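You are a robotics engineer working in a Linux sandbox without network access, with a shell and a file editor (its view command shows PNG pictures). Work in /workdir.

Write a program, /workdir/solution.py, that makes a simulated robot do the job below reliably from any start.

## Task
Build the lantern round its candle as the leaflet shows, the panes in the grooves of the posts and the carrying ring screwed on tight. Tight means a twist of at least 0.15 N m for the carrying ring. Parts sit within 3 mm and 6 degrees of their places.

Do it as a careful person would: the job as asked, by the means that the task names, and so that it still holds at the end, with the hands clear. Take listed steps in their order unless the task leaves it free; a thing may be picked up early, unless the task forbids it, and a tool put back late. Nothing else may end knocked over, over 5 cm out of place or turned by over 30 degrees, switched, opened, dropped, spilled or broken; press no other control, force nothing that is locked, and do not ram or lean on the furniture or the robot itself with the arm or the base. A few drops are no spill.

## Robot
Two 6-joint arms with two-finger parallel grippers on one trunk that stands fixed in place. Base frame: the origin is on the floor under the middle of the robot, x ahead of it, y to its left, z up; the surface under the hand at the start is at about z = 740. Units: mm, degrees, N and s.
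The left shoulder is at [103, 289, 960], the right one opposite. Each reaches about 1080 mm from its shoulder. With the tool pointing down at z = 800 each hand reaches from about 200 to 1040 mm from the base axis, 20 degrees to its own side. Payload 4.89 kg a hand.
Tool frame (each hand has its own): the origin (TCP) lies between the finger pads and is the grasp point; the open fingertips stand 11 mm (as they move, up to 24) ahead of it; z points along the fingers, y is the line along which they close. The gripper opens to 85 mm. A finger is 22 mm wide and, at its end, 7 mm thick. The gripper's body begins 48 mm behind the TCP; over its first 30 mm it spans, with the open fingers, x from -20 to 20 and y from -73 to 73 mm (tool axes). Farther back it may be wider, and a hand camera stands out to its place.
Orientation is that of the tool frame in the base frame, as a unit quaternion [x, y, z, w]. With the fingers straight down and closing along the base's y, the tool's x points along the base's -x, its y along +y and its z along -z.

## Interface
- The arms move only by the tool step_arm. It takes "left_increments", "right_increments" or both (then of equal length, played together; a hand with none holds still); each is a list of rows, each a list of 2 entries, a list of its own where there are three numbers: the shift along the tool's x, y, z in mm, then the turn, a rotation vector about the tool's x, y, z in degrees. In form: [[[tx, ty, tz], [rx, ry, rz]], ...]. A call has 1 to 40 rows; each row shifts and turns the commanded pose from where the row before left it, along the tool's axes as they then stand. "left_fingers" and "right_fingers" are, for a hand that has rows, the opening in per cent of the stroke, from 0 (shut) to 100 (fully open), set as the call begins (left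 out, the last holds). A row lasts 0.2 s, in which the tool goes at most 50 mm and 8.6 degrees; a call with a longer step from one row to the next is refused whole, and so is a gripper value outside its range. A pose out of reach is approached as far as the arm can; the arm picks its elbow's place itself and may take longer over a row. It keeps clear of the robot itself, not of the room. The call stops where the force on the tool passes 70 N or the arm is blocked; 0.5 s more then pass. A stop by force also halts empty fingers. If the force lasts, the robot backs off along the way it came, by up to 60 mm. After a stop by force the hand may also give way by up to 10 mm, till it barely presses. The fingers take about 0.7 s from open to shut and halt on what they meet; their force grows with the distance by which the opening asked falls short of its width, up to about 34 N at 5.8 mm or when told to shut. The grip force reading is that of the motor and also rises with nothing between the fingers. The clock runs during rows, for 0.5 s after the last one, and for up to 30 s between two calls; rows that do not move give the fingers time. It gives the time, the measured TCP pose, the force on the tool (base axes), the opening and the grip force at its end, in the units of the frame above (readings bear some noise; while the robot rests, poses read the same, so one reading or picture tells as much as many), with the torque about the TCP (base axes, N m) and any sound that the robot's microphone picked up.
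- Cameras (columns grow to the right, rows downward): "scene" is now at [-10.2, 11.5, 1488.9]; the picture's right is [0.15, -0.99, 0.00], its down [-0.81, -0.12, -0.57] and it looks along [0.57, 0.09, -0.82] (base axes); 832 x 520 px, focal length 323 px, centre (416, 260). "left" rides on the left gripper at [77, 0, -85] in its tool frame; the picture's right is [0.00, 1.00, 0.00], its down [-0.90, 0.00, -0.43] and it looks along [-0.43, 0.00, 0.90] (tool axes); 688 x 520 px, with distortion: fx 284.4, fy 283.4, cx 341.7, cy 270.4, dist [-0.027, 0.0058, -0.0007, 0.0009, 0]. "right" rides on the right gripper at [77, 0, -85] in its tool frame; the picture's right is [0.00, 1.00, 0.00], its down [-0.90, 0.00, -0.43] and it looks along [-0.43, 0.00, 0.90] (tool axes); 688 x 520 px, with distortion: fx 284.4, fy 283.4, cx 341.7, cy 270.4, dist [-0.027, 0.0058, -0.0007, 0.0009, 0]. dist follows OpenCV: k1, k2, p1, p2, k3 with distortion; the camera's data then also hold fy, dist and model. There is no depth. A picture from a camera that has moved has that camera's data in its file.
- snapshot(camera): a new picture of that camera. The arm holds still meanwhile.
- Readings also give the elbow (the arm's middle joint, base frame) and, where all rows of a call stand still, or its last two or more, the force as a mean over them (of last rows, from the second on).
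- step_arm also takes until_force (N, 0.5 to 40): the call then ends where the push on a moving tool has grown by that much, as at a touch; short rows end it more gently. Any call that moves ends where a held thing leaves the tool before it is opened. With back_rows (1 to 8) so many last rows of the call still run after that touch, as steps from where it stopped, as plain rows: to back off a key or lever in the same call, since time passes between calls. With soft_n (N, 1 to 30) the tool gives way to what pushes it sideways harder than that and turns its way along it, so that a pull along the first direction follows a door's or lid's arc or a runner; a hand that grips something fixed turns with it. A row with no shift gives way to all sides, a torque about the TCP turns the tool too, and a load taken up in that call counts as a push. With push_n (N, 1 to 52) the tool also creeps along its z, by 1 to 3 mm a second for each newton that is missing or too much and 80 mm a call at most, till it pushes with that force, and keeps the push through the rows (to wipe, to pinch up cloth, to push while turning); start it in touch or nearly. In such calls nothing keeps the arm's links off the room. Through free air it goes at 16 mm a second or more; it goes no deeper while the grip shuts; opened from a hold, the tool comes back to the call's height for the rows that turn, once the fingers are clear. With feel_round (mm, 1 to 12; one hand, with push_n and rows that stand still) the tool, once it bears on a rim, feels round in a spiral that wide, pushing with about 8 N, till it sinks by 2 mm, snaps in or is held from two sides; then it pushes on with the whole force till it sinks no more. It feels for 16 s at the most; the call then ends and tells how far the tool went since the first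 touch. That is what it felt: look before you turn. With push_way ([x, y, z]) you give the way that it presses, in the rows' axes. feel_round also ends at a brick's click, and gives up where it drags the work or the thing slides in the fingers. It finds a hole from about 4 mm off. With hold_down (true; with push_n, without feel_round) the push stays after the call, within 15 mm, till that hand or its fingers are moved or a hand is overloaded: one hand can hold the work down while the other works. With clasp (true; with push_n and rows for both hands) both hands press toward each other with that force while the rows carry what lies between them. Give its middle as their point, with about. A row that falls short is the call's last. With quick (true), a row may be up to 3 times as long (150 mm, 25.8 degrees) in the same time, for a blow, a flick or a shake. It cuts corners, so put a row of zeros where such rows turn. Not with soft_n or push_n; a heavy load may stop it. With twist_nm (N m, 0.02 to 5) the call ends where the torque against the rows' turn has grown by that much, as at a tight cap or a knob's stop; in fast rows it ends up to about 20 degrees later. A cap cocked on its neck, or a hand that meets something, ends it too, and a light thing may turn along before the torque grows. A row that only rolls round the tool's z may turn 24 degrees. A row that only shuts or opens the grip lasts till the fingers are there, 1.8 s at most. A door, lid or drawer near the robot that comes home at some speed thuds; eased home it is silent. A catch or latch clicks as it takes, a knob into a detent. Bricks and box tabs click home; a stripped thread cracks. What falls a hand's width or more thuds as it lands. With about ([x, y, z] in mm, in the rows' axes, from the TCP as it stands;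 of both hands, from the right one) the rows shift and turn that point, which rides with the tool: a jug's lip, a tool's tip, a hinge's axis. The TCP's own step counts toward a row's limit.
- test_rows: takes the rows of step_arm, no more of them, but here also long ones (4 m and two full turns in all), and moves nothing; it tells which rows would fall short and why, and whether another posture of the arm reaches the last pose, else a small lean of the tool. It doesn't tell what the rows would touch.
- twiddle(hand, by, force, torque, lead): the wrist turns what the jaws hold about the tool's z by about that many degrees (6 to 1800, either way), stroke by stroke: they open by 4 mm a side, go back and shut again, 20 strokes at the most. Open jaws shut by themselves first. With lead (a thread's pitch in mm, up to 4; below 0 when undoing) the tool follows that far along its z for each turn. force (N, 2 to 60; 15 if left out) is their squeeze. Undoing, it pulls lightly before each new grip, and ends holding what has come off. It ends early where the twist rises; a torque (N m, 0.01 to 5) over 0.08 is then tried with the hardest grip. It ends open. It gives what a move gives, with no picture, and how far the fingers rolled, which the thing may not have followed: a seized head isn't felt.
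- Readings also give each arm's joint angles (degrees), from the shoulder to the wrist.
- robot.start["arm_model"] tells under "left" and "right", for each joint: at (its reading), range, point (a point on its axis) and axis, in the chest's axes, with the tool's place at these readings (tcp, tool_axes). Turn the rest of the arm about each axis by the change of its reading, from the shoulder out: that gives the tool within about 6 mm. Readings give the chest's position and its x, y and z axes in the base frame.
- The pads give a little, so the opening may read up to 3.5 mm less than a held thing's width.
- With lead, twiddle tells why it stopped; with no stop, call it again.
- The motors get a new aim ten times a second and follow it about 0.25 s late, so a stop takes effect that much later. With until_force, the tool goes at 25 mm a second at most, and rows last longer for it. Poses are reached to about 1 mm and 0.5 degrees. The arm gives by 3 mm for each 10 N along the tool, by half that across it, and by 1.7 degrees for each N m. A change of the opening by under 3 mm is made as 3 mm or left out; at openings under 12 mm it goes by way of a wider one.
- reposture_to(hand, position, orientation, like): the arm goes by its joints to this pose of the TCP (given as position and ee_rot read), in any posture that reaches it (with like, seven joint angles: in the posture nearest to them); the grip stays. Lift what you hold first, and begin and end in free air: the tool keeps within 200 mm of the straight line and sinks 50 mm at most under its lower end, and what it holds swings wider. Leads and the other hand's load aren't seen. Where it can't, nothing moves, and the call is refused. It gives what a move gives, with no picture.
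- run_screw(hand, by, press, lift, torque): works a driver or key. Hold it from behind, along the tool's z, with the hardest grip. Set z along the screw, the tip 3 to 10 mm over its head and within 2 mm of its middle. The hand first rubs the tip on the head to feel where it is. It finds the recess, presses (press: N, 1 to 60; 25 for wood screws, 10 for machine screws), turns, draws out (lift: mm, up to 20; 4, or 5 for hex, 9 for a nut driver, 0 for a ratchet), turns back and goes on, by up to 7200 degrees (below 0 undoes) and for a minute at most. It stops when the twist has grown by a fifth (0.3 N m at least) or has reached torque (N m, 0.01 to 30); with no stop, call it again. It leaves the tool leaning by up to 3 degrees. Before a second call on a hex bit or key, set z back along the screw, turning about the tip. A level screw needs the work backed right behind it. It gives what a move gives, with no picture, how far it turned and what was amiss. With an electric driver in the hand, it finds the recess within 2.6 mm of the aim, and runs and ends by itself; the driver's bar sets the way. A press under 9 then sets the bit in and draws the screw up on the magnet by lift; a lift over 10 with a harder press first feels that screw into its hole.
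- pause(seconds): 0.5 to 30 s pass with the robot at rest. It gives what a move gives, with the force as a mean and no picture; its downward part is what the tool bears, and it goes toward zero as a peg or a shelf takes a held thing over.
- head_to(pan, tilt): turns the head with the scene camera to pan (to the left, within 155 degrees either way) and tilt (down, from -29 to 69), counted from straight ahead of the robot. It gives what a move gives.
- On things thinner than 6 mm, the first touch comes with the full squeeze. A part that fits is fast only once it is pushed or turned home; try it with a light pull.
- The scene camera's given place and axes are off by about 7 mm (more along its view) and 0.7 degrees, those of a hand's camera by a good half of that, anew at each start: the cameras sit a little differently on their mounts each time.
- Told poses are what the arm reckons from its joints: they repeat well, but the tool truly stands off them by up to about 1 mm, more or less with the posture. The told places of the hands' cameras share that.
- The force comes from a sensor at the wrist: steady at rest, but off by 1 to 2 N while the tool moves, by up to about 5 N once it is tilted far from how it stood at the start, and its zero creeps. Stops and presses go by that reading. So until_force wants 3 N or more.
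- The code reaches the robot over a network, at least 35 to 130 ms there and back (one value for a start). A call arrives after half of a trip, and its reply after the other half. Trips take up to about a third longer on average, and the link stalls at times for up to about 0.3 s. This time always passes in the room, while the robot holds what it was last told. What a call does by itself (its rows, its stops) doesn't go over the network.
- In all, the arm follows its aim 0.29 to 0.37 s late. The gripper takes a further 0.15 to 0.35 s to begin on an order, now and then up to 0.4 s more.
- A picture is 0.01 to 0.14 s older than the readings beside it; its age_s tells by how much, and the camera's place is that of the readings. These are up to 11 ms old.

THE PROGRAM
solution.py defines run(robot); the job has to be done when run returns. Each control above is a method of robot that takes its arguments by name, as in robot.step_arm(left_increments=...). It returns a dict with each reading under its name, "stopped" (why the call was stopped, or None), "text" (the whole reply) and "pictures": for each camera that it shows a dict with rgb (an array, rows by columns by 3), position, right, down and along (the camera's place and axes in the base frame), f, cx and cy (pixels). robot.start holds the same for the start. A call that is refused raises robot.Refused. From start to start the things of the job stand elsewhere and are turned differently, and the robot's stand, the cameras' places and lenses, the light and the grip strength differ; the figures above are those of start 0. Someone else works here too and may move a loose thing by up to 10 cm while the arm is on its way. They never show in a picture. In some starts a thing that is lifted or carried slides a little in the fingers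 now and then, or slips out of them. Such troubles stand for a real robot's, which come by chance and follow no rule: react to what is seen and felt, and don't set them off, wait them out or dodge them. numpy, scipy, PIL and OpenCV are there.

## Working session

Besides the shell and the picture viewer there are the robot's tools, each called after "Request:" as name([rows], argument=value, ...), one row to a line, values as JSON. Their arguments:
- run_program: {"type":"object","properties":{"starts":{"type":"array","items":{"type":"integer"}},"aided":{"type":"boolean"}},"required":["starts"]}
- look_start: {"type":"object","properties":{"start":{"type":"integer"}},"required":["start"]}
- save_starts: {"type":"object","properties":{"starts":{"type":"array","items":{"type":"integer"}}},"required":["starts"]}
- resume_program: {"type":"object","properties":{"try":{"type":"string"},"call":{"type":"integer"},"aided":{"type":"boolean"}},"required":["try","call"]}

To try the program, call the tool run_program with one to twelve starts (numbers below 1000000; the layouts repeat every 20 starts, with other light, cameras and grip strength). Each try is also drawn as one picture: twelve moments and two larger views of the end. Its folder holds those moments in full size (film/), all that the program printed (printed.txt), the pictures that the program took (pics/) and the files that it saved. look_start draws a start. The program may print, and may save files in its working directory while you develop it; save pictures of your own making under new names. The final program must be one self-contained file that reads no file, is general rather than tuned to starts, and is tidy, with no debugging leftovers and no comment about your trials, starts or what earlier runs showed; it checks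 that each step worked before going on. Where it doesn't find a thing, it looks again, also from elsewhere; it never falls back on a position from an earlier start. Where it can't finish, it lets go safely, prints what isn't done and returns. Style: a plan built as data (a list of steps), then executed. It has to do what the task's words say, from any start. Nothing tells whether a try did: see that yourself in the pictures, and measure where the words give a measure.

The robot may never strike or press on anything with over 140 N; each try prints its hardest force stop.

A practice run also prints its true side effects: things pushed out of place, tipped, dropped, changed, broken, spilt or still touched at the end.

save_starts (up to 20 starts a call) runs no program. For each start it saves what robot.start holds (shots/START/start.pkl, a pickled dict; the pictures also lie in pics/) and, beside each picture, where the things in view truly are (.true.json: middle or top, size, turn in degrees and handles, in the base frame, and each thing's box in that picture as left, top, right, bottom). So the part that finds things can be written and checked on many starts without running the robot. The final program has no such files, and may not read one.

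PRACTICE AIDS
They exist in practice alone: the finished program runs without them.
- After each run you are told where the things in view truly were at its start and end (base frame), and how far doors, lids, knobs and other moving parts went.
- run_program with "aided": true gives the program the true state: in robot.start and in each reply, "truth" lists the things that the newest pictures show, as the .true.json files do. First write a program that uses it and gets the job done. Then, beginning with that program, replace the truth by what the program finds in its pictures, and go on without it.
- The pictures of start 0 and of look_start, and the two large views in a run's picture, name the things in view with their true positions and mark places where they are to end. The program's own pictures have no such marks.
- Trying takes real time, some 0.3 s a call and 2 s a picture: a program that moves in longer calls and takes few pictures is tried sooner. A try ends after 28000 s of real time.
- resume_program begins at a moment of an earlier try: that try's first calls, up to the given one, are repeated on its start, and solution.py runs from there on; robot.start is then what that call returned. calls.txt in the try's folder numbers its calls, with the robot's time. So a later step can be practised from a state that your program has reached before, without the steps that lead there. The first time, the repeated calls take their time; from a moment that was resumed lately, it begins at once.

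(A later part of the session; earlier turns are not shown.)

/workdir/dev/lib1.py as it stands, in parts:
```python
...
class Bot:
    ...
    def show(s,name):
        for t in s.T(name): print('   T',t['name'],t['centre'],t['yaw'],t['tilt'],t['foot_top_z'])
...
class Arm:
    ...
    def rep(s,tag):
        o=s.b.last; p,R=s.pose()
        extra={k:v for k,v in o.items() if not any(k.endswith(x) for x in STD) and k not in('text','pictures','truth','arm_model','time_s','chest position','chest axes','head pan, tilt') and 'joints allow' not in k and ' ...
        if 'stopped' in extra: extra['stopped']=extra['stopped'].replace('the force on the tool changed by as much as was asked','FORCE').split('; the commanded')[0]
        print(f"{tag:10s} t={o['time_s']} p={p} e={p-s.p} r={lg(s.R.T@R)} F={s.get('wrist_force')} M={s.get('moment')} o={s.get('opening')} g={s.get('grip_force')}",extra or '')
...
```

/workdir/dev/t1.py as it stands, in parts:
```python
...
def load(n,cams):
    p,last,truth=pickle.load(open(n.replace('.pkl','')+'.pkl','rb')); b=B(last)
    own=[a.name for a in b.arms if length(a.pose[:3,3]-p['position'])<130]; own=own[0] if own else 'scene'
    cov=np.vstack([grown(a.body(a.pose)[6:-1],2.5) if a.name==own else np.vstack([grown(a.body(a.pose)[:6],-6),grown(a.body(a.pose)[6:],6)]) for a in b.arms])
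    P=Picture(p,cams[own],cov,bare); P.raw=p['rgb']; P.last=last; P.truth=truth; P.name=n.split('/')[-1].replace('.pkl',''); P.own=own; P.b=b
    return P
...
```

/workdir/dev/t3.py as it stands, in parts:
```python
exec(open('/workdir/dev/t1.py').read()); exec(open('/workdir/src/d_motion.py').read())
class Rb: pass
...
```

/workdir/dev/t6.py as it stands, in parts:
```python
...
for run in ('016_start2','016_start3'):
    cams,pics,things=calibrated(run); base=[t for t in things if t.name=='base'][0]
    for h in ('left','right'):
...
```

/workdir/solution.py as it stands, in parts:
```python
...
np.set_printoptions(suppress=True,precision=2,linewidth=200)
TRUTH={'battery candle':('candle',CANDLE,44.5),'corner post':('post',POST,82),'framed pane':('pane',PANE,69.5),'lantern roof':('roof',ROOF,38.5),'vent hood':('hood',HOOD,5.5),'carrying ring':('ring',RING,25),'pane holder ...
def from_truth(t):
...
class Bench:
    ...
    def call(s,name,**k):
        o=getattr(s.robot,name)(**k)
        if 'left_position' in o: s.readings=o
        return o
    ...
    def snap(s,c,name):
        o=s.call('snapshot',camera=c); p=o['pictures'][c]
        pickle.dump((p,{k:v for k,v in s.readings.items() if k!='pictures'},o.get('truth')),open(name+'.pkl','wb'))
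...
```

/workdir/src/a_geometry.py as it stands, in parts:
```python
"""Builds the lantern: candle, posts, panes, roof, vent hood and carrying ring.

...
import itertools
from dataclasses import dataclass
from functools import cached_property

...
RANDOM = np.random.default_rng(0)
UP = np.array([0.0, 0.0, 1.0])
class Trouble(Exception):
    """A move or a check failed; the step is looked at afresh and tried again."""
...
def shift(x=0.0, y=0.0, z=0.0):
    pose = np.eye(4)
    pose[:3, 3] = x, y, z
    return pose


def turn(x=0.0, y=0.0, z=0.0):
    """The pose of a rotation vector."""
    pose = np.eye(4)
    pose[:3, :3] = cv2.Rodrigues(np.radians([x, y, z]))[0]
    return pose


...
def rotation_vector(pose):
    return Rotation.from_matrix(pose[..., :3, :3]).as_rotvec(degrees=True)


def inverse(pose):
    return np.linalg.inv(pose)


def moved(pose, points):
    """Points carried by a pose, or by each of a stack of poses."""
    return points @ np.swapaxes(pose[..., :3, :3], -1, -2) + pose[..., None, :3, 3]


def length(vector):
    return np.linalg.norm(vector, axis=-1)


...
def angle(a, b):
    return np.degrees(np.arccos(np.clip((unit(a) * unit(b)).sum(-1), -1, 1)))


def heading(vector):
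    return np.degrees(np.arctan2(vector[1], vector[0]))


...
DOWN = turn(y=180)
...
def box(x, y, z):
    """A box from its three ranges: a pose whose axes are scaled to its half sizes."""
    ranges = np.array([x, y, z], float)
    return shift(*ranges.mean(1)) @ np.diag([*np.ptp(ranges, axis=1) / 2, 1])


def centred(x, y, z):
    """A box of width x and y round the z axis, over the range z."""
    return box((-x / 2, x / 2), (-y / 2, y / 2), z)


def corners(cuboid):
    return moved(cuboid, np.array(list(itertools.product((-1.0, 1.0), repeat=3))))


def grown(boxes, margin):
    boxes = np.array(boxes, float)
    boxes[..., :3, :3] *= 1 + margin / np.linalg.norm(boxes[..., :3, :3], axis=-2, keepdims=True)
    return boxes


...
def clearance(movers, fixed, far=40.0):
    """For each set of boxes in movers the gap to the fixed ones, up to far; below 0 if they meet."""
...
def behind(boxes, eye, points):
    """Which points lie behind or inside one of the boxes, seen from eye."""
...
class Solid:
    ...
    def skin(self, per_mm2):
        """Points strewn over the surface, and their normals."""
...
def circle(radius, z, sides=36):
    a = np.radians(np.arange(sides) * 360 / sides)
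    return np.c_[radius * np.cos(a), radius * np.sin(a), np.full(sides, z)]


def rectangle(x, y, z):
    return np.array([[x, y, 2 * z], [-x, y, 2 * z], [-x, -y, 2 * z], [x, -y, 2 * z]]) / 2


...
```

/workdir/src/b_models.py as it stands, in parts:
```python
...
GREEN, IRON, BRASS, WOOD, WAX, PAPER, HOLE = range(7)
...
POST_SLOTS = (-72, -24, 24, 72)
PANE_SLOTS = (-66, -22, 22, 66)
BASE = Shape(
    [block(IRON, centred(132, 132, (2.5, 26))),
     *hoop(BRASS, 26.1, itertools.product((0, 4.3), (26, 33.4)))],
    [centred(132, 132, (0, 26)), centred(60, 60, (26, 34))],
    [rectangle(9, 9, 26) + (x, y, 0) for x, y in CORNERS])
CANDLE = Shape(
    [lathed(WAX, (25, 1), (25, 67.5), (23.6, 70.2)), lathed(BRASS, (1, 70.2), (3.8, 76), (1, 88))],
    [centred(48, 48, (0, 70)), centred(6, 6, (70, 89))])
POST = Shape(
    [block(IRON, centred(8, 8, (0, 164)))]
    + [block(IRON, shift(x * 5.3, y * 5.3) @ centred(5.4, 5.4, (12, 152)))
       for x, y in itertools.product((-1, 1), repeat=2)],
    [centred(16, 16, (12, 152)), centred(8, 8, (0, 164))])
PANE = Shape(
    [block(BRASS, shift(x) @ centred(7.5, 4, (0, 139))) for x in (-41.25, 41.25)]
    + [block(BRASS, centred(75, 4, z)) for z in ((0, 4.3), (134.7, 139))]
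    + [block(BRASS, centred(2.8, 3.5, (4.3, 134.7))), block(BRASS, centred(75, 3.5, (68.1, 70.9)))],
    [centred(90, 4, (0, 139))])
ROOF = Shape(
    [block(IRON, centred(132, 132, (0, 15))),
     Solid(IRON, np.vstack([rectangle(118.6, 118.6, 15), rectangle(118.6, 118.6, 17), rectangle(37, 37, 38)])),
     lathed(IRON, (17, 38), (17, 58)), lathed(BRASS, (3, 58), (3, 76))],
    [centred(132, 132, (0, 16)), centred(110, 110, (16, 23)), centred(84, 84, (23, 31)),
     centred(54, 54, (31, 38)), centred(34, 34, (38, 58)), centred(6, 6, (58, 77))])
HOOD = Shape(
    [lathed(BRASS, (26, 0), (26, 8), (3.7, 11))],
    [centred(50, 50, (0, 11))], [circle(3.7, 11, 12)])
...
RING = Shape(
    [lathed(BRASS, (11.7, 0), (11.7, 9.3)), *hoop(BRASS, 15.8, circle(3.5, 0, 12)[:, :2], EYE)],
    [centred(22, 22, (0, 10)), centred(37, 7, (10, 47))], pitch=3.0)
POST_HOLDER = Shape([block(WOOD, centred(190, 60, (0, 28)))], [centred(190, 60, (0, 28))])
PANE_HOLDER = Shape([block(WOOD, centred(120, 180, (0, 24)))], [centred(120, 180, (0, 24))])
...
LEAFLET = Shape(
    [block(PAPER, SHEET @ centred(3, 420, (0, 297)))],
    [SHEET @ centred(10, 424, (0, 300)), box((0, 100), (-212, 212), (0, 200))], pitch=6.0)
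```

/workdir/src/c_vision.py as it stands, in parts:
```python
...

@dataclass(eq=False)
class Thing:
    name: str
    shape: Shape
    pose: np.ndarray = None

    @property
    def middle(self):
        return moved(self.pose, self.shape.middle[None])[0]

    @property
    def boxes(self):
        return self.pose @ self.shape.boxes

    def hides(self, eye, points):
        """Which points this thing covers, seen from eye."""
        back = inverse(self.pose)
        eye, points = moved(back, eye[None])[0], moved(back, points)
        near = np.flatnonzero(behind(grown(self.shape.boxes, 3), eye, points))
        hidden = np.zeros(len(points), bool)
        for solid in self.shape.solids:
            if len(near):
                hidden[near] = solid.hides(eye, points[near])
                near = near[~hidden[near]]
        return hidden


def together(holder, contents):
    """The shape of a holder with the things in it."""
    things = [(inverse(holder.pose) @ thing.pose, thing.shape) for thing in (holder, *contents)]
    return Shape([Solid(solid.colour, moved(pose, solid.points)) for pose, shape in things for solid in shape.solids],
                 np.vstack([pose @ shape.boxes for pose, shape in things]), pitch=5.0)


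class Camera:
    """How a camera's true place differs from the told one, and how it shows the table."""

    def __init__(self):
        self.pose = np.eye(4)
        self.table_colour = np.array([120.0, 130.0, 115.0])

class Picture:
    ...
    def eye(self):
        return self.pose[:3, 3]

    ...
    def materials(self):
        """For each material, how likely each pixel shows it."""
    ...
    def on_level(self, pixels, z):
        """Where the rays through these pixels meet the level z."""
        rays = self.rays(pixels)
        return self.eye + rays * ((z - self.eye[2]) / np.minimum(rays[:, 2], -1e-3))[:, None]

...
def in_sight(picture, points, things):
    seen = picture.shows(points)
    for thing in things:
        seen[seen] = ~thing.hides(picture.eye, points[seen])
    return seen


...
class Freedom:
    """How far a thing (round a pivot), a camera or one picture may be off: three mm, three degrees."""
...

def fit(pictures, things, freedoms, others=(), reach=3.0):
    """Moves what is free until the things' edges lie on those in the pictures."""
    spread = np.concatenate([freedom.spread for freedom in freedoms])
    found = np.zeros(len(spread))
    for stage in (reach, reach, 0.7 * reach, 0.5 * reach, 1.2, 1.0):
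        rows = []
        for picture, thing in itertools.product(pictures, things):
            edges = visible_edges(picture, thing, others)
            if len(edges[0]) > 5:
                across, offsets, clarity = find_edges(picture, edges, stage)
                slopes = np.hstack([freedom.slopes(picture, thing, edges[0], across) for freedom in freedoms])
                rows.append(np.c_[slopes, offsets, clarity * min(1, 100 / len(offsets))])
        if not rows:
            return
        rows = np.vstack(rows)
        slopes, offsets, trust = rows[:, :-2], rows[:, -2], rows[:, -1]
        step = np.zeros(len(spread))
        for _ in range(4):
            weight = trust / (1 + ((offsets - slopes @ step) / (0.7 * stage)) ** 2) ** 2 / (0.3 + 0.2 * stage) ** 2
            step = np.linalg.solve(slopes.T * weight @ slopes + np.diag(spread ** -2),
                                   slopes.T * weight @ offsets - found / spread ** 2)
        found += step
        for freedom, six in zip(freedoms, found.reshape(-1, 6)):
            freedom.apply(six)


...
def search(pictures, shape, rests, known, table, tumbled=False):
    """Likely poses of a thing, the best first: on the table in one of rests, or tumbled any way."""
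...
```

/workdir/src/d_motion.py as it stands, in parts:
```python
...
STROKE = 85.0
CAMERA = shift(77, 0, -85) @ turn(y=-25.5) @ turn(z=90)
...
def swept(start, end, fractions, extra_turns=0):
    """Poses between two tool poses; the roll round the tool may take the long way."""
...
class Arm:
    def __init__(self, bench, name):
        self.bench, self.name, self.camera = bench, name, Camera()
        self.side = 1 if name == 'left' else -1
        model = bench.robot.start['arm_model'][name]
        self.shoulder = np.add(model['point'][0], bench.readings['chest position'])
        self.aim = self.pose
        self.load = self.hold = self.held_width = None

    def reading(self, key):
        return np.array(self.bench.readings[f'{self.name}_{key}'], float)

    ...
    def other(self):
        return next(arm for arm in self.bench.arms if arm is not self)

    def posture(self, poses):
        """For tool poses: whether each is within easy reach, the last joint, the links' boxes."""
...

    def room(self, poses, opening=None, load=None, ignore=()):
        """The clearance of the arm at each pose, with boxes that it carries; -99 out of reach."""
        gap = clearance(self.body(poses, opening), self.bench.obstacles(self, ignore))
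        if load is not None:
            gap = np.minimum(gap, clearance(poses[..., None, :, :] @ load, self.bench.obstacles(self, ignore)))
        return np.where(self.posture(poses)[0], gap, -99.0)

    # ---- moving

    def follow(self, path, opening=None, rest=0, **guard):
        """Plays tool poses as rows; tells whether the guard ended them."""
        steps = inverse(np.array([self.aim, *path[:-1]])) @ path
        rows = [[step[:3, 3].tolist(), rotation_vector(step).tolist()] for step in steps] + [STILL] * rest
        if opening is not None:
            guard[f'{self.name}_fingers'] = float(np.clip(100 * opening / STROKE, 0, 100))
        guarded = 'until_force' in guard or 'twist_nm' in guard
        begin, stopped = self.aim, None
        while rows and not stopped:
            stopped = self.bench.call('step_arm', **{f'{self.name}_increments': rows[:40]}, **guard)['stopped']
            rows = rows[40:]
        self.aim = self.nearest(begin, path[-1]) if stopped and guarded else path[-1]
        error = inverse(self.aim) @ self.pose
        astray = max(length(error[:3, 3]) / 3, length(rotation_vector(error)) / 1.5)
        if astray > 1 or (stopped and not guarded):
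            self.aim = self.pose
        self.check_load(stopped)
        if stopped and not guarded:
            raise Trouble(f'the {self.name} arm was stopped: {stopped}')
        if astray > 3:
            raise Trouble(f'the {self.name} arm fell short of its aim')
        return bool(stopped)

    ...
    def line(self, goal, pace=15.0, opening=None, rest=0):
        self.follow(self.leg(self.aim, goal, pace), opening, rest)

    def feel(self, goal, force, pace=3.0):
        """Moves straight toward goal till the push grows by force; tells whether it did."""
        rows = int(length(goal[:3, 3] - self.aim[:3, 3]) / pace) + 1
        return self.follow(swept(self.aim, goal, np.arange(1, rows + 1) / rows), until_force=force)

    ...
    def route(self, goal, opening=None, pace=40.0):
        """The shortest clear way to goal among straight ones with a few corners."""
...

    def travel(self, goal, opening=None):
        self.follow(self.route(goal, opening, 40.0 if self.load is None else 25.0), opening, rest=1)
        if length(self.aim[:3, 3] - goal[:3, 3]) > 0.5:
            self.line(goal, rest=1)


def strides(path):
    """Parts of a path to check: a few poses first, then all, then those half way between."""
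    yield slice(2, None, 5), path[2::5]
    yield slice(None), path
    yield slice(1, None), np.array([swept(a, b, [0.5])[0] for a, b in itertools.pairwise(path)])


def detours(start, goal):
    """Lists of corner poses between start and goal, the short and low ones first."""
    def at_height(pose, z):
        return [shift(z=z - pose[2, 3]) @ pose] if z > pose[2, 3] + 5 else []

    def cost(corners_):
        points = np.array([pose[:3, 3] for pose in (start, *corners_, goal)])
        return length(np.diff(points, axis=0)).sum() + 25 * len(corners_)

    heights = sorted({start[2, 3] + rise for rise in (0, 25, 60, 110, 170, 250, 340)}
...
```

```bash
cd /workdir; ls runs/016_start2/pics | head -4; sed -n 1,12p runs/016_start2/calls.txt | cut -c1-200
python3 - <<'E'
s=open('src/c_vision.py').read()
s=s.replace('''    pose: np.ndarray = None

    @property
    def middle''','''    pose: np.ndarray = field(default_factory=shift)
    found: bool = False
    support: 'Thing' = None
    slack: tuple = STANDING

    def freedom(self):
        return Freedom(self, self.slack, shift(*(self.pose[:3, 3] if self.support else self.middle)))

    @property
    def middle''')
s=s.replace('''

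@dataclass(eq=False)
class Thing''','''
# How far a thing may be from its last known pose: along and round x, y and z.
STANDING = (4, 4, 0.7, 0.3, 0.3, 4)
SLOTTED = (1.2, 1.2, 0.7, 2, 2, 2)
LYING = (4, 4, 0.7, 2, 2, 4)
TUMBLED = (3, 3, 3, 3, 3, 3)


@dataclass(eq=False)
class Thing''')
open('src/c_vision.py','w').write(s)
s=open('src/a_geometry.py').read()
s=s.replace("import dataclass\n","import dataclass, field\n")
open('src/a_geometry.py','w').write(s)

s=open('src/b_models.py').read()
s+='''

@dataclass
class Grip:
    """The tool's pose in a part's frame, the part's width there, and how awkward that is."""
    pose: np.ndarray
    width: float
    cost: float


def grips(width, spins, stances, ends=(np.eye(4),), cost=0):
    """Stances are the height of the spot gripped, the tool's lean, and that spot in the tool's x and z."""
    return [Grip(end @ shift(z=height) @ turn(z=spin) @ DOWN @ turn(y=sign * lean) @ shift(sign * x, 0, -z),
                 width, cost + 2 * lean + 6 * z)
            for end in ends for spin in spins for height, lean, x, z in stances for sign in {1, -1 if lean else 1}]


def spun(step):
    return [turn(z=spin) for spin in range(0, 360, step)]


@dataclass
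class Kind:
    """How one sort of part lies, is held and goes home."""
    rests: list     # its poses on a level top
    alike: list     # turns that leave it looking the same
    grips: list
    gape: float     # how much wider than the part the fingers open
    reach: float    # the straight way onto the grip
    depth: float    # the straight way into its place
    push: float


UPRIGHT = np.eye(4)
POST_ENDS = (UPRIGHT, shift(z=164) @ turn(y=180))
PANE_ENDS = (UPRIGHT, shift(z=139) @ turn(y=180))
ALL_ROUND = range(0, 360, 15)
KINDS = {
    CANDLE: Kind([UPRIGHT, shift(z=25) @ turn(y=90)], spun(30),
                 grips(50, ALL_ROUND, [(56, 0, 0, 0), (48, 45, 0, 4), (48, 35, 0, 4), (48, 55, 0, 4)]),
                 gape=20, reach=65, depth=7.5, push=5),
    POST: Kind([shift(z=8) @ turn(y=90)], [end @ spin for end in POST_ENDS for spin in spun(90)],
               grips(16, range(0, 360, 90), [(129, 0, 0, 0)] + [(135, lean, 5, z) for lean in (35, 45, 55)
                                                                 for z in (8, 14, 17, 19, 21, 23)], POST_ENDS),
               gape=18, reach=75, depth=12, push=4),
    PANE: Kind([shift(z=2) @ turn(x=90)], [end @ spin for end in PANE_ENDS for spin in spun(180)],
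               grips(4, (0, 180), [(135, 0, 0, 0)], PANE_ENDS),
               gape=13, reach=45, depth=152, push=6),
    ROOF: Kind([UPRIGHT], spun(90), grips(34, ALL_ROUND, [(64, 0, 0, 0)]),
               gape=18, reach=55, depth=12, push=8),
    HOOD: Kind([UPRIGHT], spun(30), grips(52, ALL_ROUND, [(5, 0, 0, 17)]),
               gape=18, reach=40, depth=18, push=5),
    RING: Kind([shift(z=11.5) @ turn(y=102) @ turn(z=90), UPRIGHT], spun(180),
               grips(7, (0, 180), [(39, 0, 0, 0)])
               + grips(38, (90, 270), [(29, lean, 6, z) for lean in (55, 67, 78) for z in (16, 17.5, 19)]),
               gape=16, reach=50, depth=4, push=3),
}
'''
open('src/b_models.py','w').write(s)

s=open('src/d_motion.py').read()
old=s[s.index("    def room("):s.index("    # ---- moving")]
s=s.replace(old,'''    def room(self, poses, opening=None, load=None, ignore=(), keep_off=()):
        """The clearance of the arm at each pose, with boxes that it carries; -99 out of reach."""
        easy = self.posture(poses)[0]
        gaps = np.full(len(poses), -99.0)
        if easy.any():
            movers = self.body(poses[easy], opening)
            if load is not None:
                movers = np.concatenate([movers, poses[easy, None] @ load], 1)
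            gaps[easy] = clearance(movers, np.vstack([self.bench.obstacles(self, ignore), *keep_off]))
        return gaps

''')
s=s.replace('''        error = inverse(self.aim) @ self.pose
        astray = max(length(error[:3, 3]) / 3, length(rotation_vector(error)) / 1.5)
        if astray > 1 or (stopped and not guarded):
            self.aim = self.pose
''','''        error = inverse(self.aim) @ self.pose
        astray = max(length(error[:3, 3]) / 3.5, length(rotation_vector(error)) / 2)
        if astray > 1 or (stopped and not guarded):
            self.aim = self.pose
''')
old=s[s.index("    def travel("):s.index("def strides")]
s=s.replace(old,'''    def travel(self, goal, opening=None):
        self.follow(self.route(goal, opening, 40.0 if self.load is None else 25.0), opening, rest=1)
        self.aim = swept(self.aim, self.pose, [0.25])[0]
        if length(self.aim[:3, 3] - goal[:3, 3]) > 1.5:
            self.line(goal, rest=1)

    def settle(self, goal, spot):
        """Goes to goal and trims the aim till the spot of the tool frame stands where it should."""
        self.line(goal, 8.0)
        for _ in range(3):
            error = (moved(goal, spot[None]) - moved(self.pose, spot[None]))[0]
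            if np.abs(error[:2]).max() < 0.55:
                break
            self.follow((shift(*error) @ self.aim)[None])

    def park(self):
        spot = shift(400, 520 * self.side, 1120) @ DOWN
        if length(self.aim[:3, 3] - spot[:3, 3]) > 5:
            self.travel(spot, STROKE if self.load is None else None)


''')
open('src/d_motion.py','w').write(s)
E
cat > src/e_bench.py <<'E'


# ---------------------------------------------------------------- the bench: what is where

class Bench:
    def __init__(self, robot):
        self.robot, self.readings = robot, robot.start
        self.arms = [Arm(self, 'left'), Arm(self, 'right')]
        self.head = Camera()
        self.table = box((400, 1000), (-600, 600), (715, 740))
        self.base = Thing('base', BASE)
        posts, panes = Thing('post holder', POST_HOLDER), Thing('pane holder', PANE_HOLDER)
        self.things = [
            Thing('leaflet', LEAFLET, slack=(10, 10, 1, 0.5, 0.5, 4)), posts, panes, self.base,
            Thing('roof', ROOF), Thing('candle', CANDLE), Thing('vent hood', HOOD), Thing('carrying ring', RING),
            *[Thing('post', POST, shift(x, 0, 16), support=posts, slack=SLOTTED) for x in POST_SLOTS],
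            *[Thing('pane', PANE, shift(0, y, 8), support=panes, slack=SLOTTED) for y in PANE_SLOTS]]

    def call(self, control, **arguments):
        try:
            reply = getattr(self.robot, control)(**arguments)
        except self.robot.Refused as refusal:
            raise Trouble(f'{control} was refused: {refusal}') from None
        if 'left_position' in reply:
            self.readings = reply
        return reply

    @property
    def level(self):
        return self.table[2, 3] + self.table[2, 2]

    def known(self, *but):
        return [thing for thing in self.things if thing.found and thing not in but]

    def riders(self, thing):
        """What stands in or on a thing."""
        on_it = [other for other in self.things if other.support is thing]
        return on_it + [rider for other in on_it for rider in self.riders(other)]

    def obstacles(self, arm, ignore=()):
        low, high = corners(self.table).min(0), corners(self.table).max(0)
        room = [shift(z=-1.5) @ self.table,
                box((high[0] + 40, high[0] + 200), (-1500, 1500), (0, 2000)),
                box((0, 1500), (high[1] + 250, high[1] + 400), (0, 2000)),
                box((low[0], 1500), (-1500, low[1] - 100), (0, 950))]
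        things = [grown(thing.boxes, 12 if thing.shape is LEAFLET else 0)
                  for thing in self.known(arm.load, *ignore)]
        return np.vstack([room, grown(arm.other.body(arm.other.pose), 8), *things])

    # ---- pictures

    def picture(self, arm=None):
        """A new picture from a hand's camera or from the head's."""
        name = arm.name if arm else 'scene'
        data = self.call('snapshot', camera=name)['pictures'][name]
        covers = []
        for each in self.arms:
            body = each.body(each.pose)
            covers += [grown(body[6:-1], 2.5)] if each is arm else [grown(body[:6], -5), grown(body[6:], 4)]
        return Picture(data, arm.camera if arm else self.head, np.vstack(covers), self.bare_table)

    def bare_table(self, eye):
        spots = moved(self.table, np.c_[RANDOM.uniform(-0.93, 0.93, (3000, 2)), np.ones(3000)])
        for thing in self.known():
            spots = spots[~behind(grown(thing.boxes[:2], 6), eye, spots)]
        return spots

    def viewpoint(self, arm, points, distance, yaw=None, lean=0, subject=(), keep_off=()):
        """A tool pose near the one described from which the camera has the points in sight."""
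        yaw = heading(np.cross(arm.aim[:3, 1], UP)) if yaw is None else yaw
        options = list(itertools.product(range(-180, 180, 20), (-20, 0, 15, 30, 45, 60), (0, 30, 70, 120)))
        poses = np.array([shift(*points.mean(0)) @ turn(z=yaw + swing) @ DOWN @ turn(y=-tilt - 14)
                          @ shift(z=-distance - extra) @ turn(y=14) @ shift(*-CAMERA[:3, 3])
                          for swing, tilt, extra in options])
        costs = np.array([abs(swing) / 2 + 2 * abs(tilt - lean) + extra for swing, tilt, extra in options])
        clear = np.flatnonzero(arm.room(poses, STROKE, keep_off=keep_off) > 22)
        if not len(clear):
            raise Trouble(f'the {arm.name} hand finds no place to look from')
        covers = np.vstack([arm.other.body(arm.other.pose) if not len(keep_off) else keep_off[0],
                            *[thing.boxes for thing in self.known(*subject) if thing.shape is not PANE]])
        best = clear[np.argsort(costs[clear])[:40]]
        hidden = np.array([behind(covers, (pose @ CAMERA)[:3, 3], points).mean() for pose in poses[best]])
        return poses[best[np.argmin(costs[best] + 250 * hidden)]]

    def look(self, arm, thing, distance, yaw=None, lean=0):
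        points = moved(thing.pose, thing.shape.skin[0][:40])
        arm.travel(self.viewpoint(arm, points, distance, yaw, lean, [thing]), STROKE)
        return self.picture(arm)

    # ---- finding and checking

    def move(self, thing, pose):
        """Notes a thing's new pose, and that of whatever it bears."""
        for rider in self.riders(thing):
            rider.pose = pose @ inverse(thing.pose) @ rider.pose
        thing.pose = pose

    def in_view(self, thing, pictures):
        """The share of a thing's near side that the best of the pictures should show."""
        at, normal, _ = (values[:150] for values in thing.shape.skin)
        at, normal = moved(thing.pose, at), normal @ thing.pose[:3, :3].T
        return max(in_sight(picture, at[(normal * (picture.eye - at)).sum(1) > 0], self.known(thing)).mean()
                   for picture in pictures)

    def confirm(self, thing, pictures, reach=4.0):
        """Measures a thing near its known pose; tells whether it is there."""
        trial = replace(thing)
        fit(pictures, [trial], [trial.freedom()], self.known(thing), reach)
        there = min(agreement(pictures, trial, self.known(thing))) > 0.5
        if there and thing.support:
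            thing.pose = trial.pose
        elif there:
            self.move(thing, trial.pose)
        return there

    def locate(self, thing, pictures, tumbled=False):
        """Looks for a thing all over the pictures; tells whether it is found."""
        riders = self.riders(thing)
        shape = together(thing, riders) if riders else thing.shape
        others = self.known(thing, *riders)
        rests = KINDS[shape].rests if shape in KINDS else [UPRIGHT]
        trials = []
        for pose in search(pictures, shape, rests, others, self.table, tumbled):
            slack = TUMBLED if tumbled else LYING if pose[2, 2] < 0.9 else STANDING
            trial = Thing(thing.name, shape, pose, slack=thing.slack if shape is LEAFLET else slack)
            fit(pictures, [trial], [trial.freedom()], others)
            colours, outline = agreement(pictures, trial, others)
            trials.append((colours * outline, min(colours, outline), trial))
        _, worst, trial = max(trials, key=lambda entry: entry[0], default=(0, 0, None))
        if worst < 0.45:
            return False
        self.move(thing, trial.pose)
        thing.slack, thing.support = trial.slack, None
        for each in (thing, *riders):
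            each.found = True
        return True

    def review(self, pictures):
        """Checks every loose thing that the pictures show, and finds those that have moved."""
        for thing in self.known(*[arm.load for arm in self.arms]):
            if not thing.support and self.in_view(thing, pictures) > 0.5 and not self.confirm(thing, pictures):
                self.locate(thing, pictures)

    def sweep(self):
        """Pictures of the whole table: from the head, then from the hands, place by place."""
        for arm in self.arms:
            arm.park()
        yield self.picture()
        for x, y in [(-0.4, -0.2), (-0.4, 0.3), (-0.5, -0.6), (0.3, 0.1), (-0.5, 0.7), (0.3, -0.5), (0.3, 0.6)]:
            arm = self.arms[y < 0]
            arm.other.park()
            spot = moved(self.table, np.array([[x, y, 1.0]]))
            arm.travel(self.viewpoint(arm, spot, 420, 0), STROKE)
            yield self.picture(arm)

    def measure_table(self, picture):
        green = cv2.morphologyEx((picture.materials[GREEN] > 0.6).astype(np.uint8), cv2.MORPH_OPEN, np.ones((7, 7)))
        _, labels, stats, _ = cv2.connectedComponentsWithStats(green)
        if len(stats) < 2:
            raise Trouble('the table is not seen')
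        pixels = np.argwhere(labels == 1 + stats[1:, cv2.CC_STAT_AREA].argmax())[::5, ::-1]
        low, high = np.percentile(picture.on_level(pixels, self.level), (0.05, 99.95), axis=0)
        self.table = box((low[0] + 18, high[0]), (low[1], high[1]), (self.level - 25, self.level))

    def calibrate(self, arm):
        """Finds where a hand's camera truly sits, from views all round the base."""
        base, pictures = self.base, []
        arm.other.park()
        overview = self.look(arm, base, 400, 0)
        self.review([overview])
        for yaw, lean in ((0, 0), (-45, 30), (-100, 0), (-100, 30), (60, 30), (110, 0)):
            pictures.append(self.look(arm, base, 200, yaw * arm.side, lean))
            if len(pictures) == 1 and not (self.confirm(base, pictures) or self.locate(base, pictures)):
                raise Trouble('the base is not where it was seen')
            fit(pictures, [base], [Freedom(base, (4, 4, 2, 0.3, 0.3, 2), base.pose), Freedom(arm.camera, (4, 0.5))],
                self.known(), 9.0)
        fit(pictures, [base], [Freedom(base, (4, 4, 2, 0.2, 0.2, 2), base.pose), Freedom(arm.camera, (6, 1)),
                               *[Freedom(picture, (0.4, 0.05)) for picture in pictures]], self.known(), 2.0)
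        if min(min(agreement([picture], base, self.known())) for picture in pictures) < 0.7:
            arm.camera.pose = np.eye(4)
            raise Trouble(f'the views of the base from the {arm.name} hand disagree')
        self.table = shift(z=base.pose[2, 3] - self.level) @ self.table
        self.review([overview])

    def survey(self):
        """Finds all things, and the true places of the cameras."""
        for arm in self.arms:
            arm.park()
        self.call('head_to', pan=0, tilt=55)
        scene = self.picture()
        self.measure_table(scene)
        loose = [thing for thing in self.things if not thing.support]
        for picture in itertools.chain([scene], self.sweep()):
            if all([thing.found or self.locate(thing, [picture]) for thing in loose]):
                break
        if not self.base.found:
            raise Trouble('the base is not found')
        self.base.pose = self.base.pose @ turn(z=-90 * round(heading(self.base.pose[:3, 0]) / 90))
        for arm in self.arms:
            self.calibrate(arm)
        sure = [thing for thing in self.known() if thing.shape in (BASE, ROOF, CANDLE, POST_HOLDER, HOOD)]
        for reach in (12.0, 3.0):
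            fit([scene], sure, [Freedom(self.head, (7, 0.7))], self.known(), reach)
        self.measure_table(scene)
        for thing in self.known():
            if thing.shape is LEAFLET:
                self.locate(thing, [scene])
E
sed -i 's/import dataclass, field$/import dataclass, field, replace/' src/a_geometry.py
cat > src/f_job.py <<'E'


# ---------------------------------------------------------------- the job

@dataclass(eq=False)
class Step:
    title: str
    shape: Shape
    seat: Shape          # the part that its place is measured from
    place: np.ndarray
    screwed: bool = False


SIDES = {'right': 180, 'far': -90, 'near': 90, 'left': 0}
PLAN = [
    Step('set the candle in the ring of the base', CANDLE, BASE, shift(z=26)),
    *[Step(f'stand the {name} post in its socket', POST, BASE, shift(x, y, 14))
      for name, x, y in (('far right', 50, -50), ('near right', -50, -50), ('far left', 50, 50), ('near left', -50, 50))],
    *[Step(f'slide the {name} pane down its grooves', PANE, BASE, turn(z=spin) @ shift(0, 50, 26))
      for name, spin in SIDES.items()],
    Step('set the roof on the posts', ROOF, BASE, shift(z=166.5)),
    Step('put the vent hood over the stud', HOOD, ROOF, shift(z=58)),
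    Step('screw the carrying ring on tight', RING, ROOF, shift(z=69), screwed=True),
]
THREAD = 4.0      # how far the ring stands over its place before it is turned
TIGHT = 0.27      # N m
PROBES = [(0, 0), (0, 0)] + [(r * np.cos(a), r * np.sin(a)) for r, n in ((1.4, 4), (2.6, 8))
                             for a in np.arange(n) * 2 * np.pi / n]


@dataclass
class Carry:
    """Which arm takes which part, how, and to what pose."""
    arm: Arm
    part: Thing
    grip: Grip
    goal: np.ndarray

    @property
    def opening(self):
        return min(STROKE, self.grip.width + KINDS[self.part.shape].gape)


class Job:
    def __init__(self, robot):
        self.bench = Bench(robot)
        self.placed = {}

    def seat(self, step):
        return next(thing for thing in self.bench.things if thing.shape is step.seat)

    # ---- choosing how

    def choose(self, part, goals, depth, usable=lambda grip: True):
        """The easiest way to take a part to one of the goals, or None."""
        kind, options = KINDS[part.shape], []
        choices = [grip for grip in kind.grips if usable(grip)]
        tools = part.pose @ np.array([grip.pose for grip in choices])
        for arm in self.bench.arms:
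            costs = (np.array([grip.cost for grip in choices]) + np.abs(arm.posture(tools)[1]) / 4
                     + angle(tools[:, :3, 2], -UP) + length(part.middle - arm.shoulder) / 4)
            hopeful = np.flatnonzero(arm.posture(tools)[0] & (tools[:, 2, 2] < 0.2))
            options += [(costs[k], arm, choices[k]) for k in hopeful]
        best, least = None, np.inf
        for cost, arm, grip in sorted(options, key=lambda option: option[0]):
            if cost > least:
                break
            carry = Carry(arm, part, grip, None)
            take = part.pose @ grip.pose
            gap = self.gap(carry, take[None], [shift(z=-kind.reach)], [])[0]
            if gap < 2:
                continue
            puts = goals @ grip.pose
            gaps = self.gap(carry, puts, [shift(z=-kind.reach)], [shift(z=depth + 14)])
            extra = (length(rotation_vector(inverse(take) @ puts)) / 3 + length(puts[:, :3, 3] - take[:3, 3]) / 4
                     + np.abs(arm.posture(puts)[1]) / 6 + 8 * np.maximum(0, 10 - gaps) + 8 * max(0, 10 - gap))
            extra[gaps < 2] = np.inf
            if cost + extra.min() < least:
                best, least = replace(carry, goal=goals[extra.argmin()]), cost + extra.min()
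        return best

    def gap(self, carry, tools, backs, lifts):
        """The hand's least clearance at each tool pose, shut and open, drawn back and lifted."""
        arm, ignore = carry.arm, [carry.part, carry.arm.other]
        gaps = arm.room(tools, carry.grip.width, ignore=ignore)
        for poses in [tools, *[tools @ back for back in backs], *[lift @ tools for lift in lifts]]:
            fine = gaps > 0
            gaps[fine] = np.minimum(gaps[fine], arm.room(poses[fine], carry.opening, ignore=ignore))
        return gaps

    def watch(self, carry):
        """Sets the free hand where its camera sees the lantern and the part coming in."""
        worker, kind = carry.arm, KINDS[carry.part.shape]
        put, take = carry.goal @ carry.grip.pose, carry.part.pose @ carry.grip.pose
        over = shift(z=kind.depth + 14) @ put
        way = np.array([over, put, put @ shift(z=-kind.reach), take, take @ shift(z=-kind.reach),
                        *swept(shift(z=60) @ take, over, [0.3, 0.6, 0.8])])
        keep_off = grown(worker.body(way, carry.opening), 10)
        entry = carry.goal[:3, 3] + UP * kind.depth
        points = np.vstack([moved(self.bench.base.pose, rectangle(100, 100, z)) for z in (26, 170)]
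                           + [entry + circle(12, 10, 8)])
        watcher = worker.other
        if watcher.post is None or watcher.room(watcher.aim[None], keep_off=keep_off)[0] < 22 \
                or length(watcher.post - watcher.aim[:3, 3]) > 5 or abs(watcher.watched - entry[2]) > 500:
            if clearance(watcher.body(watcher.pose), worker.body(worker.pose)) < 40 or True:
                worker.park()
            spot = self.bench.viewpoint(watcher, points, 330, -90 * watcher.side, 50,
                                        [carry.part, *self.placed.values(), self.bench.base], keep_off)
            watcher.travel(spot, STROKE)
            watcher.post, watcher.watched = watcher.aim[:3, 3], entry[2]

    # ---- taking

    def sight(self, arm, part):
        """Measures a part from where the hand stands; it has to be about where it was."""
        bench, before = self.bench, part.middle
        pictures = [bench.picture(arm)]
        if part.support:
            bench.confirm(part.support, pictures)
        if not bench.confirm(part, pictures) or length(part.middle - before) > 9:
            raise Moved(part)

    def take(self, carry):
        arm, part, grip, kind = carry.arm, carry.part, carry.grip, KINDS[carry.part.shape]
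        back = shift(z=-kind.reach)
        arm.travel(part.pose @ grip.pose @ back, carry.opening)
        self.sight(arm, part)
        tool = part.pose @ grip.pose
        arm.settle(tool @ back, np.array([0, 0, 15.0]))
        try:
            if arm.feel(arm.aim @ inverse(back), 6) and length(arm.pose[:3, 3] - tool[:3, 3]) > 4:
                raise Moved(part)
            seen = inverse(arm.pose) @ part.pose @ grip.pose
            arm.grip(0)
            if abs(arm.opening - grip.width + 0.5) > 2.5:
                raise Moved(part)
        except Trouble:
            arm.grip(carry.opening)
            arm.line(tool @ back)
            raise
        arm.hold = shift(seen[0, 3], 0, seen[2, 3]) @ turn(y=rotation_vector(seen)[1]) @ inverse(grip.pose)
        arm.load, arm.held_width = part, arm.opening
        way = part.pose[:3, 2] * np.sign(part.pose[2, 2]) if part.support else UP
        part.support = None
        arm.line(shift(*30 * way) @ arm.aim, 6.0)

    def let_go(self, carry):
        arm = carry.arm
        arm.load = None
        arm.grip(carry.opening)
        arm.line(arm.aim @ shift(z=-KINDS[carry.part.shape].reach), 12.0)

    # ---- setting in

    def measure_lantern(self, pictures, arm=None):
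        """Measures the parts built so far, and the one that arm holds, against the base."""
        bench = self.bench
        parts = [part for part in self.placed.values() if part.shape in (POST, ROOF)]
        freedoms = [Freedom(picture, (0.8, 0.1)) for picture in pictures]
        freedoms += [Freedom(part, (0.4, 0.4, 0.2, 0.8, 0.8, 1.5) if part.shape is POST else (1.5, 1.5, 0.7, 0.4, 0.4, 1.5),
                             shift(*part.pose[:3, 3])) for part in parts]
        if arm:
            parts.append(arm.load)
            freedoms.append(Freedom(arm.load, (2, 1, 4, 1, 3, 2), arm.pose))
        fit(pictures, [bench.base, *parts], freedoms, bench.known(), 3.5)
        if arm:
            arm.hold = inverse(arm.pose) @ arm.load.pose

    def entry(self, step, goal):
        """A part's pose at its place, shifted to where the posts' tops that guide it stand."""
        goal = self.seat(step).pose @ goal
        if step.shape not in (PANE, ROOF):
            return goal
        posts = [(other.place, post) for other, post in self.placed.items() if other.shape is POST
                 and length((other.place - step.place)[:2, 3]) < 80]
        ideal = np.array([(self.bench.base.pose @ place)[:2, 3] for place, _ in posts])
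        tops = np.array([max(moved(post.pose, np.array([[0, 0, 6.0], [0, 0, 158]])), key=lambda p: p[2])[:2]
                         for _, post in posts])
        a, b = ideal - ideal.mean(0), tops - tops.mean(0)
        twist = np.degrees(np.arctan2((a[:, 0] * b[:, 1] - a[:, 1] * b[:, 0]).sum(), (a * b).sum()))
        return shift(*tops.mean(0)) @ turn(z=twist) @ shift(*-ideal.mean(0)) @ goal

    def set_in(self, step, carry):
        """Lowers the held part into its place; where it meets a rim it is lifted and aimed anew."""
        arm, part, kind, bench = carry.arm, carry.part, KINDS[step.shape], self.bench
        goal = inverse(self.seat(step).pose) @ carry.goal
        foot = part.shape.middle - np.sign(goal[2, 2]) * UP * part.shape.middle[2]
        arm.travel(shift(z=kind.depth + 14) @ carry.goal @ inverse(arm.hold))
        for attempt, offset in enumerate(PROBES):
            if attempt in (0, 1, 6):
                self.measure_lantern([bench.picture(arm), bench.picture(arm.other)], arm)
            tool = shift(*offset) @ self.entry(step, goal) @ inverse(arm.hold)
            arm.settle(shift(z=kind.depth + 5) @ tool, moved(arm.hold, foot[None])[0])
            home = self.seat(step).pose @ goal @ inverse(arm.hold)
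            touched = arm.feel(shift(z=-min(kind.depth, 25) - 9) @ arm.aim, kind.push, 2.0)
            if not touched and kind.depth > 25:
                arm.feel(shift(z=-4) @ home, kind.push + 2, 5.0)
            if arm.pose[2, 3] - home[2, 3] < min(kind.depth * 0.6, 5):
                return
            arm.line(shift(z=tool[2, 3] + kind.depth + 7 - arm.aim[2, 3]) @ arm.aim, 8.0)
        raise Trouble(f'the {part.name} does not go in')

    def stand_up(self, part):
        """Stands a lying part on a free spot of the table."""
        bench = self.bench
        spots = part.middle[:2] + np.vstack([[0, 0], RANDOM.normal(0, 90, (150, 2))])
        spots = np.array([shift(*spot, bench.level) for spot in spots])
        spots = spots[np.abs(moved(inverse(bench.table), spots[:, :3, 3]))[:, :2].max(1) < 0.82]
        others = np.vstack([thing.boxes for thing in bench.known(part)])
        spots = spots[clearance(spots[:, None] @ centred(90, 90, (0, 200)), others) > 10][:40]
        carry = self.choose(part, (spots[:, None] @ np.array(spun(30))).reshape(-1, 4, 4), 10)
        if carry is None:
            raise Trouble(f'the {part.name} cannot be reached where it lies')
        arm = carry.arm
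        arm.other.park()
        self.take(carry)
        arm.travel(shift(z=20) @ carry.goal @ inverse(arm.hold))
        fit([bench.picture(arm)], [part], [Freedom(part, (2, 0.7, 2, 2, 8, 2), arm.pose @ shift(z=15))], bench.known(), 6.0)
        arm.hold = inverse(arm.pose) @ part.pose
        arm.line(shift(z=10) @ carry.goal @ inverse(arm.hold), 8.0)
        arm.feel(shift(z=-18) @ arm.aim, 3.5, 2.0)
        self.let_go(carry)
        part.pose, part.slack = shift(*(part.pose[:2, 3] - carry.goal[:2, 3])) @ carry.goal, STANDING
        self.sight(arm, part)

    def twist(self, arm):
        return -arm.reading('moment')[2]

    def screw(self, carry):
        """Turns the ring down its thread by half turns, then tightens it."""
        arm = carry.arm

        def roll(degrees, pace, sink=0.0, **guard):
            rows = int(abs(degrees) / pace) + 1
            path = [arm.aim @ shift(z=sink * k / rows) @ turn(z=degrees * k / rows) for k in range(1, rows + 1)]
            return arm.follow(np.array(path), **guard)

        arm.load = None
        seated = roll(150 - arm.posture(arm.aim)[1], 12, 1.0, twist_nm=0.08)
        for _ in range(14):
            height = arm.pose[2, 3]
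            arm.grip(48)
            roll(-180 if arm.posture(arm.aim)[1] > 0 else 0, 22)
            loose = self.twist(arm)
            arm.grip(0)
            if seated:
                break
            seated = roll(180, 10, twist_nm=0.08)
        else:
            raise Trouble('the carrying ring does not come tight')
        for _ in range(30):
            roll(3, 1.6, rest=2)
            if abs(self.twist(arm) - loose) > TIGHT:
                return
        raise Trouble('the carrying ring does not come tight')

    # ---- one step

    def check(self, step, part, pictures):
        """Whether the part sits in its place."""
        seat = self.seat(step)
        part.support, part.slack = seat, (1.2, 1.2, 3, 1, 1, 2)
        if not self.bench.confirm(part, pictures, 3.0):
            return False
        ideal = Thing(part.name, part.shape, seat.pose @ step.place)
        lean = angle(part.pose[:3, 2], ideal.pose[:3, 2])
        return length(part.middle - ideal.middle) < 3 and min(lean, 180 - lean) < 5

    def do(self, step):
        bench, kind = self.bench, KINDS[step.shape]
        spare = [thing for thing in bench.things if thing.shape is step.shape and thing not in self.placed.values()]
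        part = min(spare, key=lambda thing: (thing.support is not None, length(thing.middle - bench.base.middle)))
        if not part.found:
            raise Trouble(f'the {part.name} is not found')
        if step.screwed and part.pose[2, 2] < 0.9:
            self.stand_up(part)
        goals = self.seat(step).pose @ step.place @ shift(z=THREAD * step.screwed) @ np.array(kind.alike)
        if step.screwed:
            goals = goals[0] @ np.array(spun(15))
        carry = self.choose(part, goals, kind.depth, lambda grip: not step.screwed or grip.width < 10)
        if carry is None:
            raise Trouble(f'the {part.name} cannot be reached where it lies')
        if step.screwed:
            easy, roll, _ = carry.arm.posture(goals @ carry.grip.pose)
            carry.goal = goals[np.argmin(np.abs(roll + 130))]
        self.watch(carry)
        self.take(carry)
        self.set_in(step, carry)
        if step.screwed:
            self.screw(carry)
        self.let_go(carry)
        pictures = [bench.picture(carry.arm), bench.picture(carry.arm.other)]
        self.measure_lantern(pictures)
        if not self.check(step, part, pictures):
            raise Trouble(f'the {part.name} is not seen in its place')
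        self.placed[step] = part


class Moved(Trouble):
    def __init__(self, part):
        super().__init__(f'the {part.name} is not where it was seen')
        self.part = part


def run(robot):
    job = Job(robot)
    job.bench.survey()
    for step in PLAN:
        try:
            job.do(step)
        except Trouble as trouble:
            print(f'Not done: {step.title}: {trouble}')
            return
    for arm in job.bench.arms:
        arm.park()
E
python3 - <<'E'
s=open('/workdir/src/d_motion.py').read()
s=s.replace("self.load = self.hold = self.held_width = None","self.load = self.hold = self.held_width = self.post = None")
open('/workdir/src/d_motion.py','w').write(s)
s=open('/workdir/src/e_bench.py').read()
s=s.replace("        return np.vstack([room, grown(arm.other.body(arm.other.pose), 8), *things])","""        if arm.other not in ignore:
            things.append(grown(arm.other.body(arm.other.pose), 8))
        return np.vstack([room, *things])""")
open('/workdir/src/e_bench.py','w').write(s)
E
cat > dev/hook.py <<'E'


# ======== development hooks ========
import pickle, time, traceback, functools, os
np.set_printoptions(suppress=True, precision=1, linewidth=220)
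TN={'battery candle':CANDLE,'corner post':POST,'framed pane':PANE,'lantern roof':ROOF,'vent hood':HOOD,'carrying ring':RING,'pane holder':PANE_HOLDER,'post holder':POST_HOLDER,'leaflet':LEAFLET,'lantern base':BASE}
class G: n=0; t=0; truth=[]; job=None; log=[]; states={}; depth=0
def P(*a): print(f'[{G.n:3d} {G.t:5.0f}]'+' '*G.depth,*a,flush=True)
def six(p): return np.r_[p[:3,3],rotation_vector(p)]
def tr(thing):
    T=[t for t in G.truth if TN[t['name']] is thing.shape]
    if not T: return ''
    t=min(T,key=lambda t:length(thing.middle-t['centre'])); return f" true {t['centre']} tilt {t['tilt']} d={thing.middle-t['centre']}"
class Rec:
    def __init__(s,r): s._r=r; s.start=r.start; s.Refused=r.Refused; G.log.append(('start',None,pack(r.start)))
    def __getattr__(s,name):
        def f(**k):
            G.n+=1
            try: o=getattr(s._r,name)(**k)
            except s.Refused as e: G.log.append((name,None,str(e))); P('REFUSED',e); raise
            if o.get('truth'): G.truth=o['truth']
            G.t=o.get('time_s',G.t); G.log.append((name,k.get('camera'),pack(o)))
            if o.get('stopped') and 'as much as was asked' not in o['stopped']: P('STOP',o['stopped'][:110])
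            if o.get('sound') or o.get('sounds'): P('SOUND',o.get('sound') or o.get('sounds'))
            return o
        return f
def pack(o):
    o=dict(o); o['pictures']={c:{**p,'rgb':cv2.imencode('.png',np.asarray(p['rgb']))[1]} for c,p in (o.get('pictures') or {}).items()}; return o
def wrap(cls,name,before=None,after=None):
    f=getattr(cls,name)
    @functools.wraps(f)
    def g(*a,**k):
        if before:
            m=before(*a,**k)
            if m: P(m)
        try: r=f(*a,**k)
        except Trouble as e:
            if not getattr(e,'shown',0): e.shown=1; P(f'!! {name}: {type(e).__name__} {e}')
            raise
        if after:
            m=after(r,*a,**k)
            if m: P(m)
        return r
    setattr(cls,name,g)
_agree=agreement
def agreement(pictures,thing,others):
    G.agree=_agree(pictures,thing,others); return G.agree
G.agree=(0,0)
AG=lambda: f'{G.agree[0]:.2f}/{G.agree[1]:.2f}'
def state(job):
    b=job.bench; ix=lambda t: None if t is None else b.things.index(t)
    return dict(table=b.table,head=vars(b.head).copy(),things=[(t.pose,t.found,ix(t.support),t.slack) for t in b.things],arms=[dict(aim=a.aim,cam=vars(a.camera).copy(),load=ix(a.load),hold=a.hold,w=a.held_width) for a in b.arms],placed={PLAN.index(s):ix(t) for s,t in job.placed.items()})
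def restore(job,s):
    b=job.bench; th=lambda i: None if i is None else b.things[i]
    b.table=s['table']; vars(b.head).update(s['head'])
    for t,(p,f,u,k) in zip(b.things,s['things']): t.pose,t.found,t.support,t.slack=p,f,th(u),k
    for a,d in zip(b.arms,s['arms']): a.aim=d['aim']; vars(a.camera).update(d['cam']); a.load=th(d['load']); a.hold=d['hold']; a.held_width=d['w']
    job.placed={PLAN[k]:th(i) for k,i in s['placed'].items()}
def _b_call(b,control,**k):
    if G.job: G.states[G.n]=state(G.job)
wrap(Bench,'call',_b_call)
_init=Job.__init__
def _ji(s,robot): _init(s,robot); G.job=s
Job.__init__=_ji
wrap(Bench,'locate',after=lambda r,b,t,pics,*a,**k: f'locate {t.name} {r} {len(pics)}p {a or k or ""} {t.middle} z.z={t.pose[2,2]:.2f}{tr(t)}' if (G.n>8 or not r) else None)
wrap(Bench,'confirm',after=lambda r,b,t,pics,*a,**k: f'confirm {t.name} NO {AG()} {t.middle}{tr(t)}' if not r else f'confirm {t.name} weak {AG()}' if min(G.agree)<.62 else None)
wrap(Bench,'calibrate',after=lambda r,b,a: f'cal {a.name} {np.round(six(a.camera.pose),2)} base {six(b.base.pose)}')
wrap(Bench,'survey',after=lambda r,b: f'survey head {six(b.head.pose)} table {corners(b.table).min(0)} {corners(b.table).max(0)} leaflet {six(b.things[0].pose)}')
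wrap(Job,'do',before=lambda j,s: f'== {s.title}')
wrap(Job,'sight',after=lambda r,j,a,t: f'sight {AG()} {t.middle} tilt {angle(t.pose[:3,2],UP):.1f}{tr(t)}')
wrap(Job,'take',before=lambda j,c: f'take {c.arm.name} {c.part.name} cost {c.grip.cost:.0f} tool tilt {angle((c.part.pose@c.grip.pose)[:3,2],-UP):.0f}',after=lambda r,j,c: f'held {c.arm.opening} F {c.arm.reading("grip_force")} {six(c.arm.hold@c.grip.pose)}')
def _ml(j,pics,arm=None):
    if arm: G.hold=arm.hold
wrap(Job,'measure_lantern',_ml,lambda r,j,pics,arm=None: f'in hand {six(arm.hold@inverse(G.hold))} ag {np.round(_agree(pics,arm.load,j.bench.known()),2).tolist()} trims {[p.trim[:3,3] for p in pics]}{tr(arm.load)}'.replace('array','') if arm else None)
wrap(Arm,'feel',after=lambda r,a,goal,force,*x,**k: f'feel {"touch" if r else "free"} z {a.pose[2,3]} left {length(goal[:3,3]-a.pose[:3,3]):.1f} F {a.reading("wrist_force")}' if r or a.load else None)
wrap(Job,'check',after=lambda r,j,s,t,pics: f'check {r} {AG()} off {t.middle-Thing("",t.shape,j.seat(s).pose@s.place).middle} tilt {angle(t.pose[:3,2],UP):.1f}{tr(t)}')
wrap(Job,'twist',after=lambda r,j,a: f'twist {r:.2f} roll {a.posture(a.pose)[1]:.0f} z {a.pose[2,3]} o {a.opening}')
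for _c,_n in ((Arm,'travel'),(Arm,'line'),(Job,'set_in'),(Job,'screw'),(Job,'stand_up')): wrap(_c,_n)
_run=run
def run(robot):
    t0=time.time()
    try: (globals().get('dev_run') or _run)(Rec(robot))
    except Exception: traceback.print_exc(file=__import__('sys').stdout)
    finally:
        if not os.environ.get('REPLAY'): pickle.dump((G.log,G.states),open('log.pkl','wb'))
        P('end; real',round(time.time()-t0),'cpu',round(time.process_time()))
E
cat > dev/build.sh <<'E'
#!/bin/bash
cd /workdir; if [ "$1" = final ]; then cat src/*.py > solution.py; else cat src/*.py dev/hook.py $@ > solution.py; fi
python3 -c "import ast;ast.parse(open('/workdir/solution.py').read())" && wc -l solution.py
E
chmod +x dev/build.sh; dev/build.sh
```

```text
000_left.json
000_left.png
000_right.json
000_right.png
1 3.2 s step_arm
2 6.3 s step_arm
3 7.5 s head_to
4 7.6 s snapshot
5 12.0 s step_arm
6 12.1 s snapshot
7 15.9 s step_arm
8 16.0 s snapshot
9 18.2 s step_arm
10 18.3 s snapshot
11 22.1 s step_arm
12 22.5 s snapshot
1557 solution.py
```

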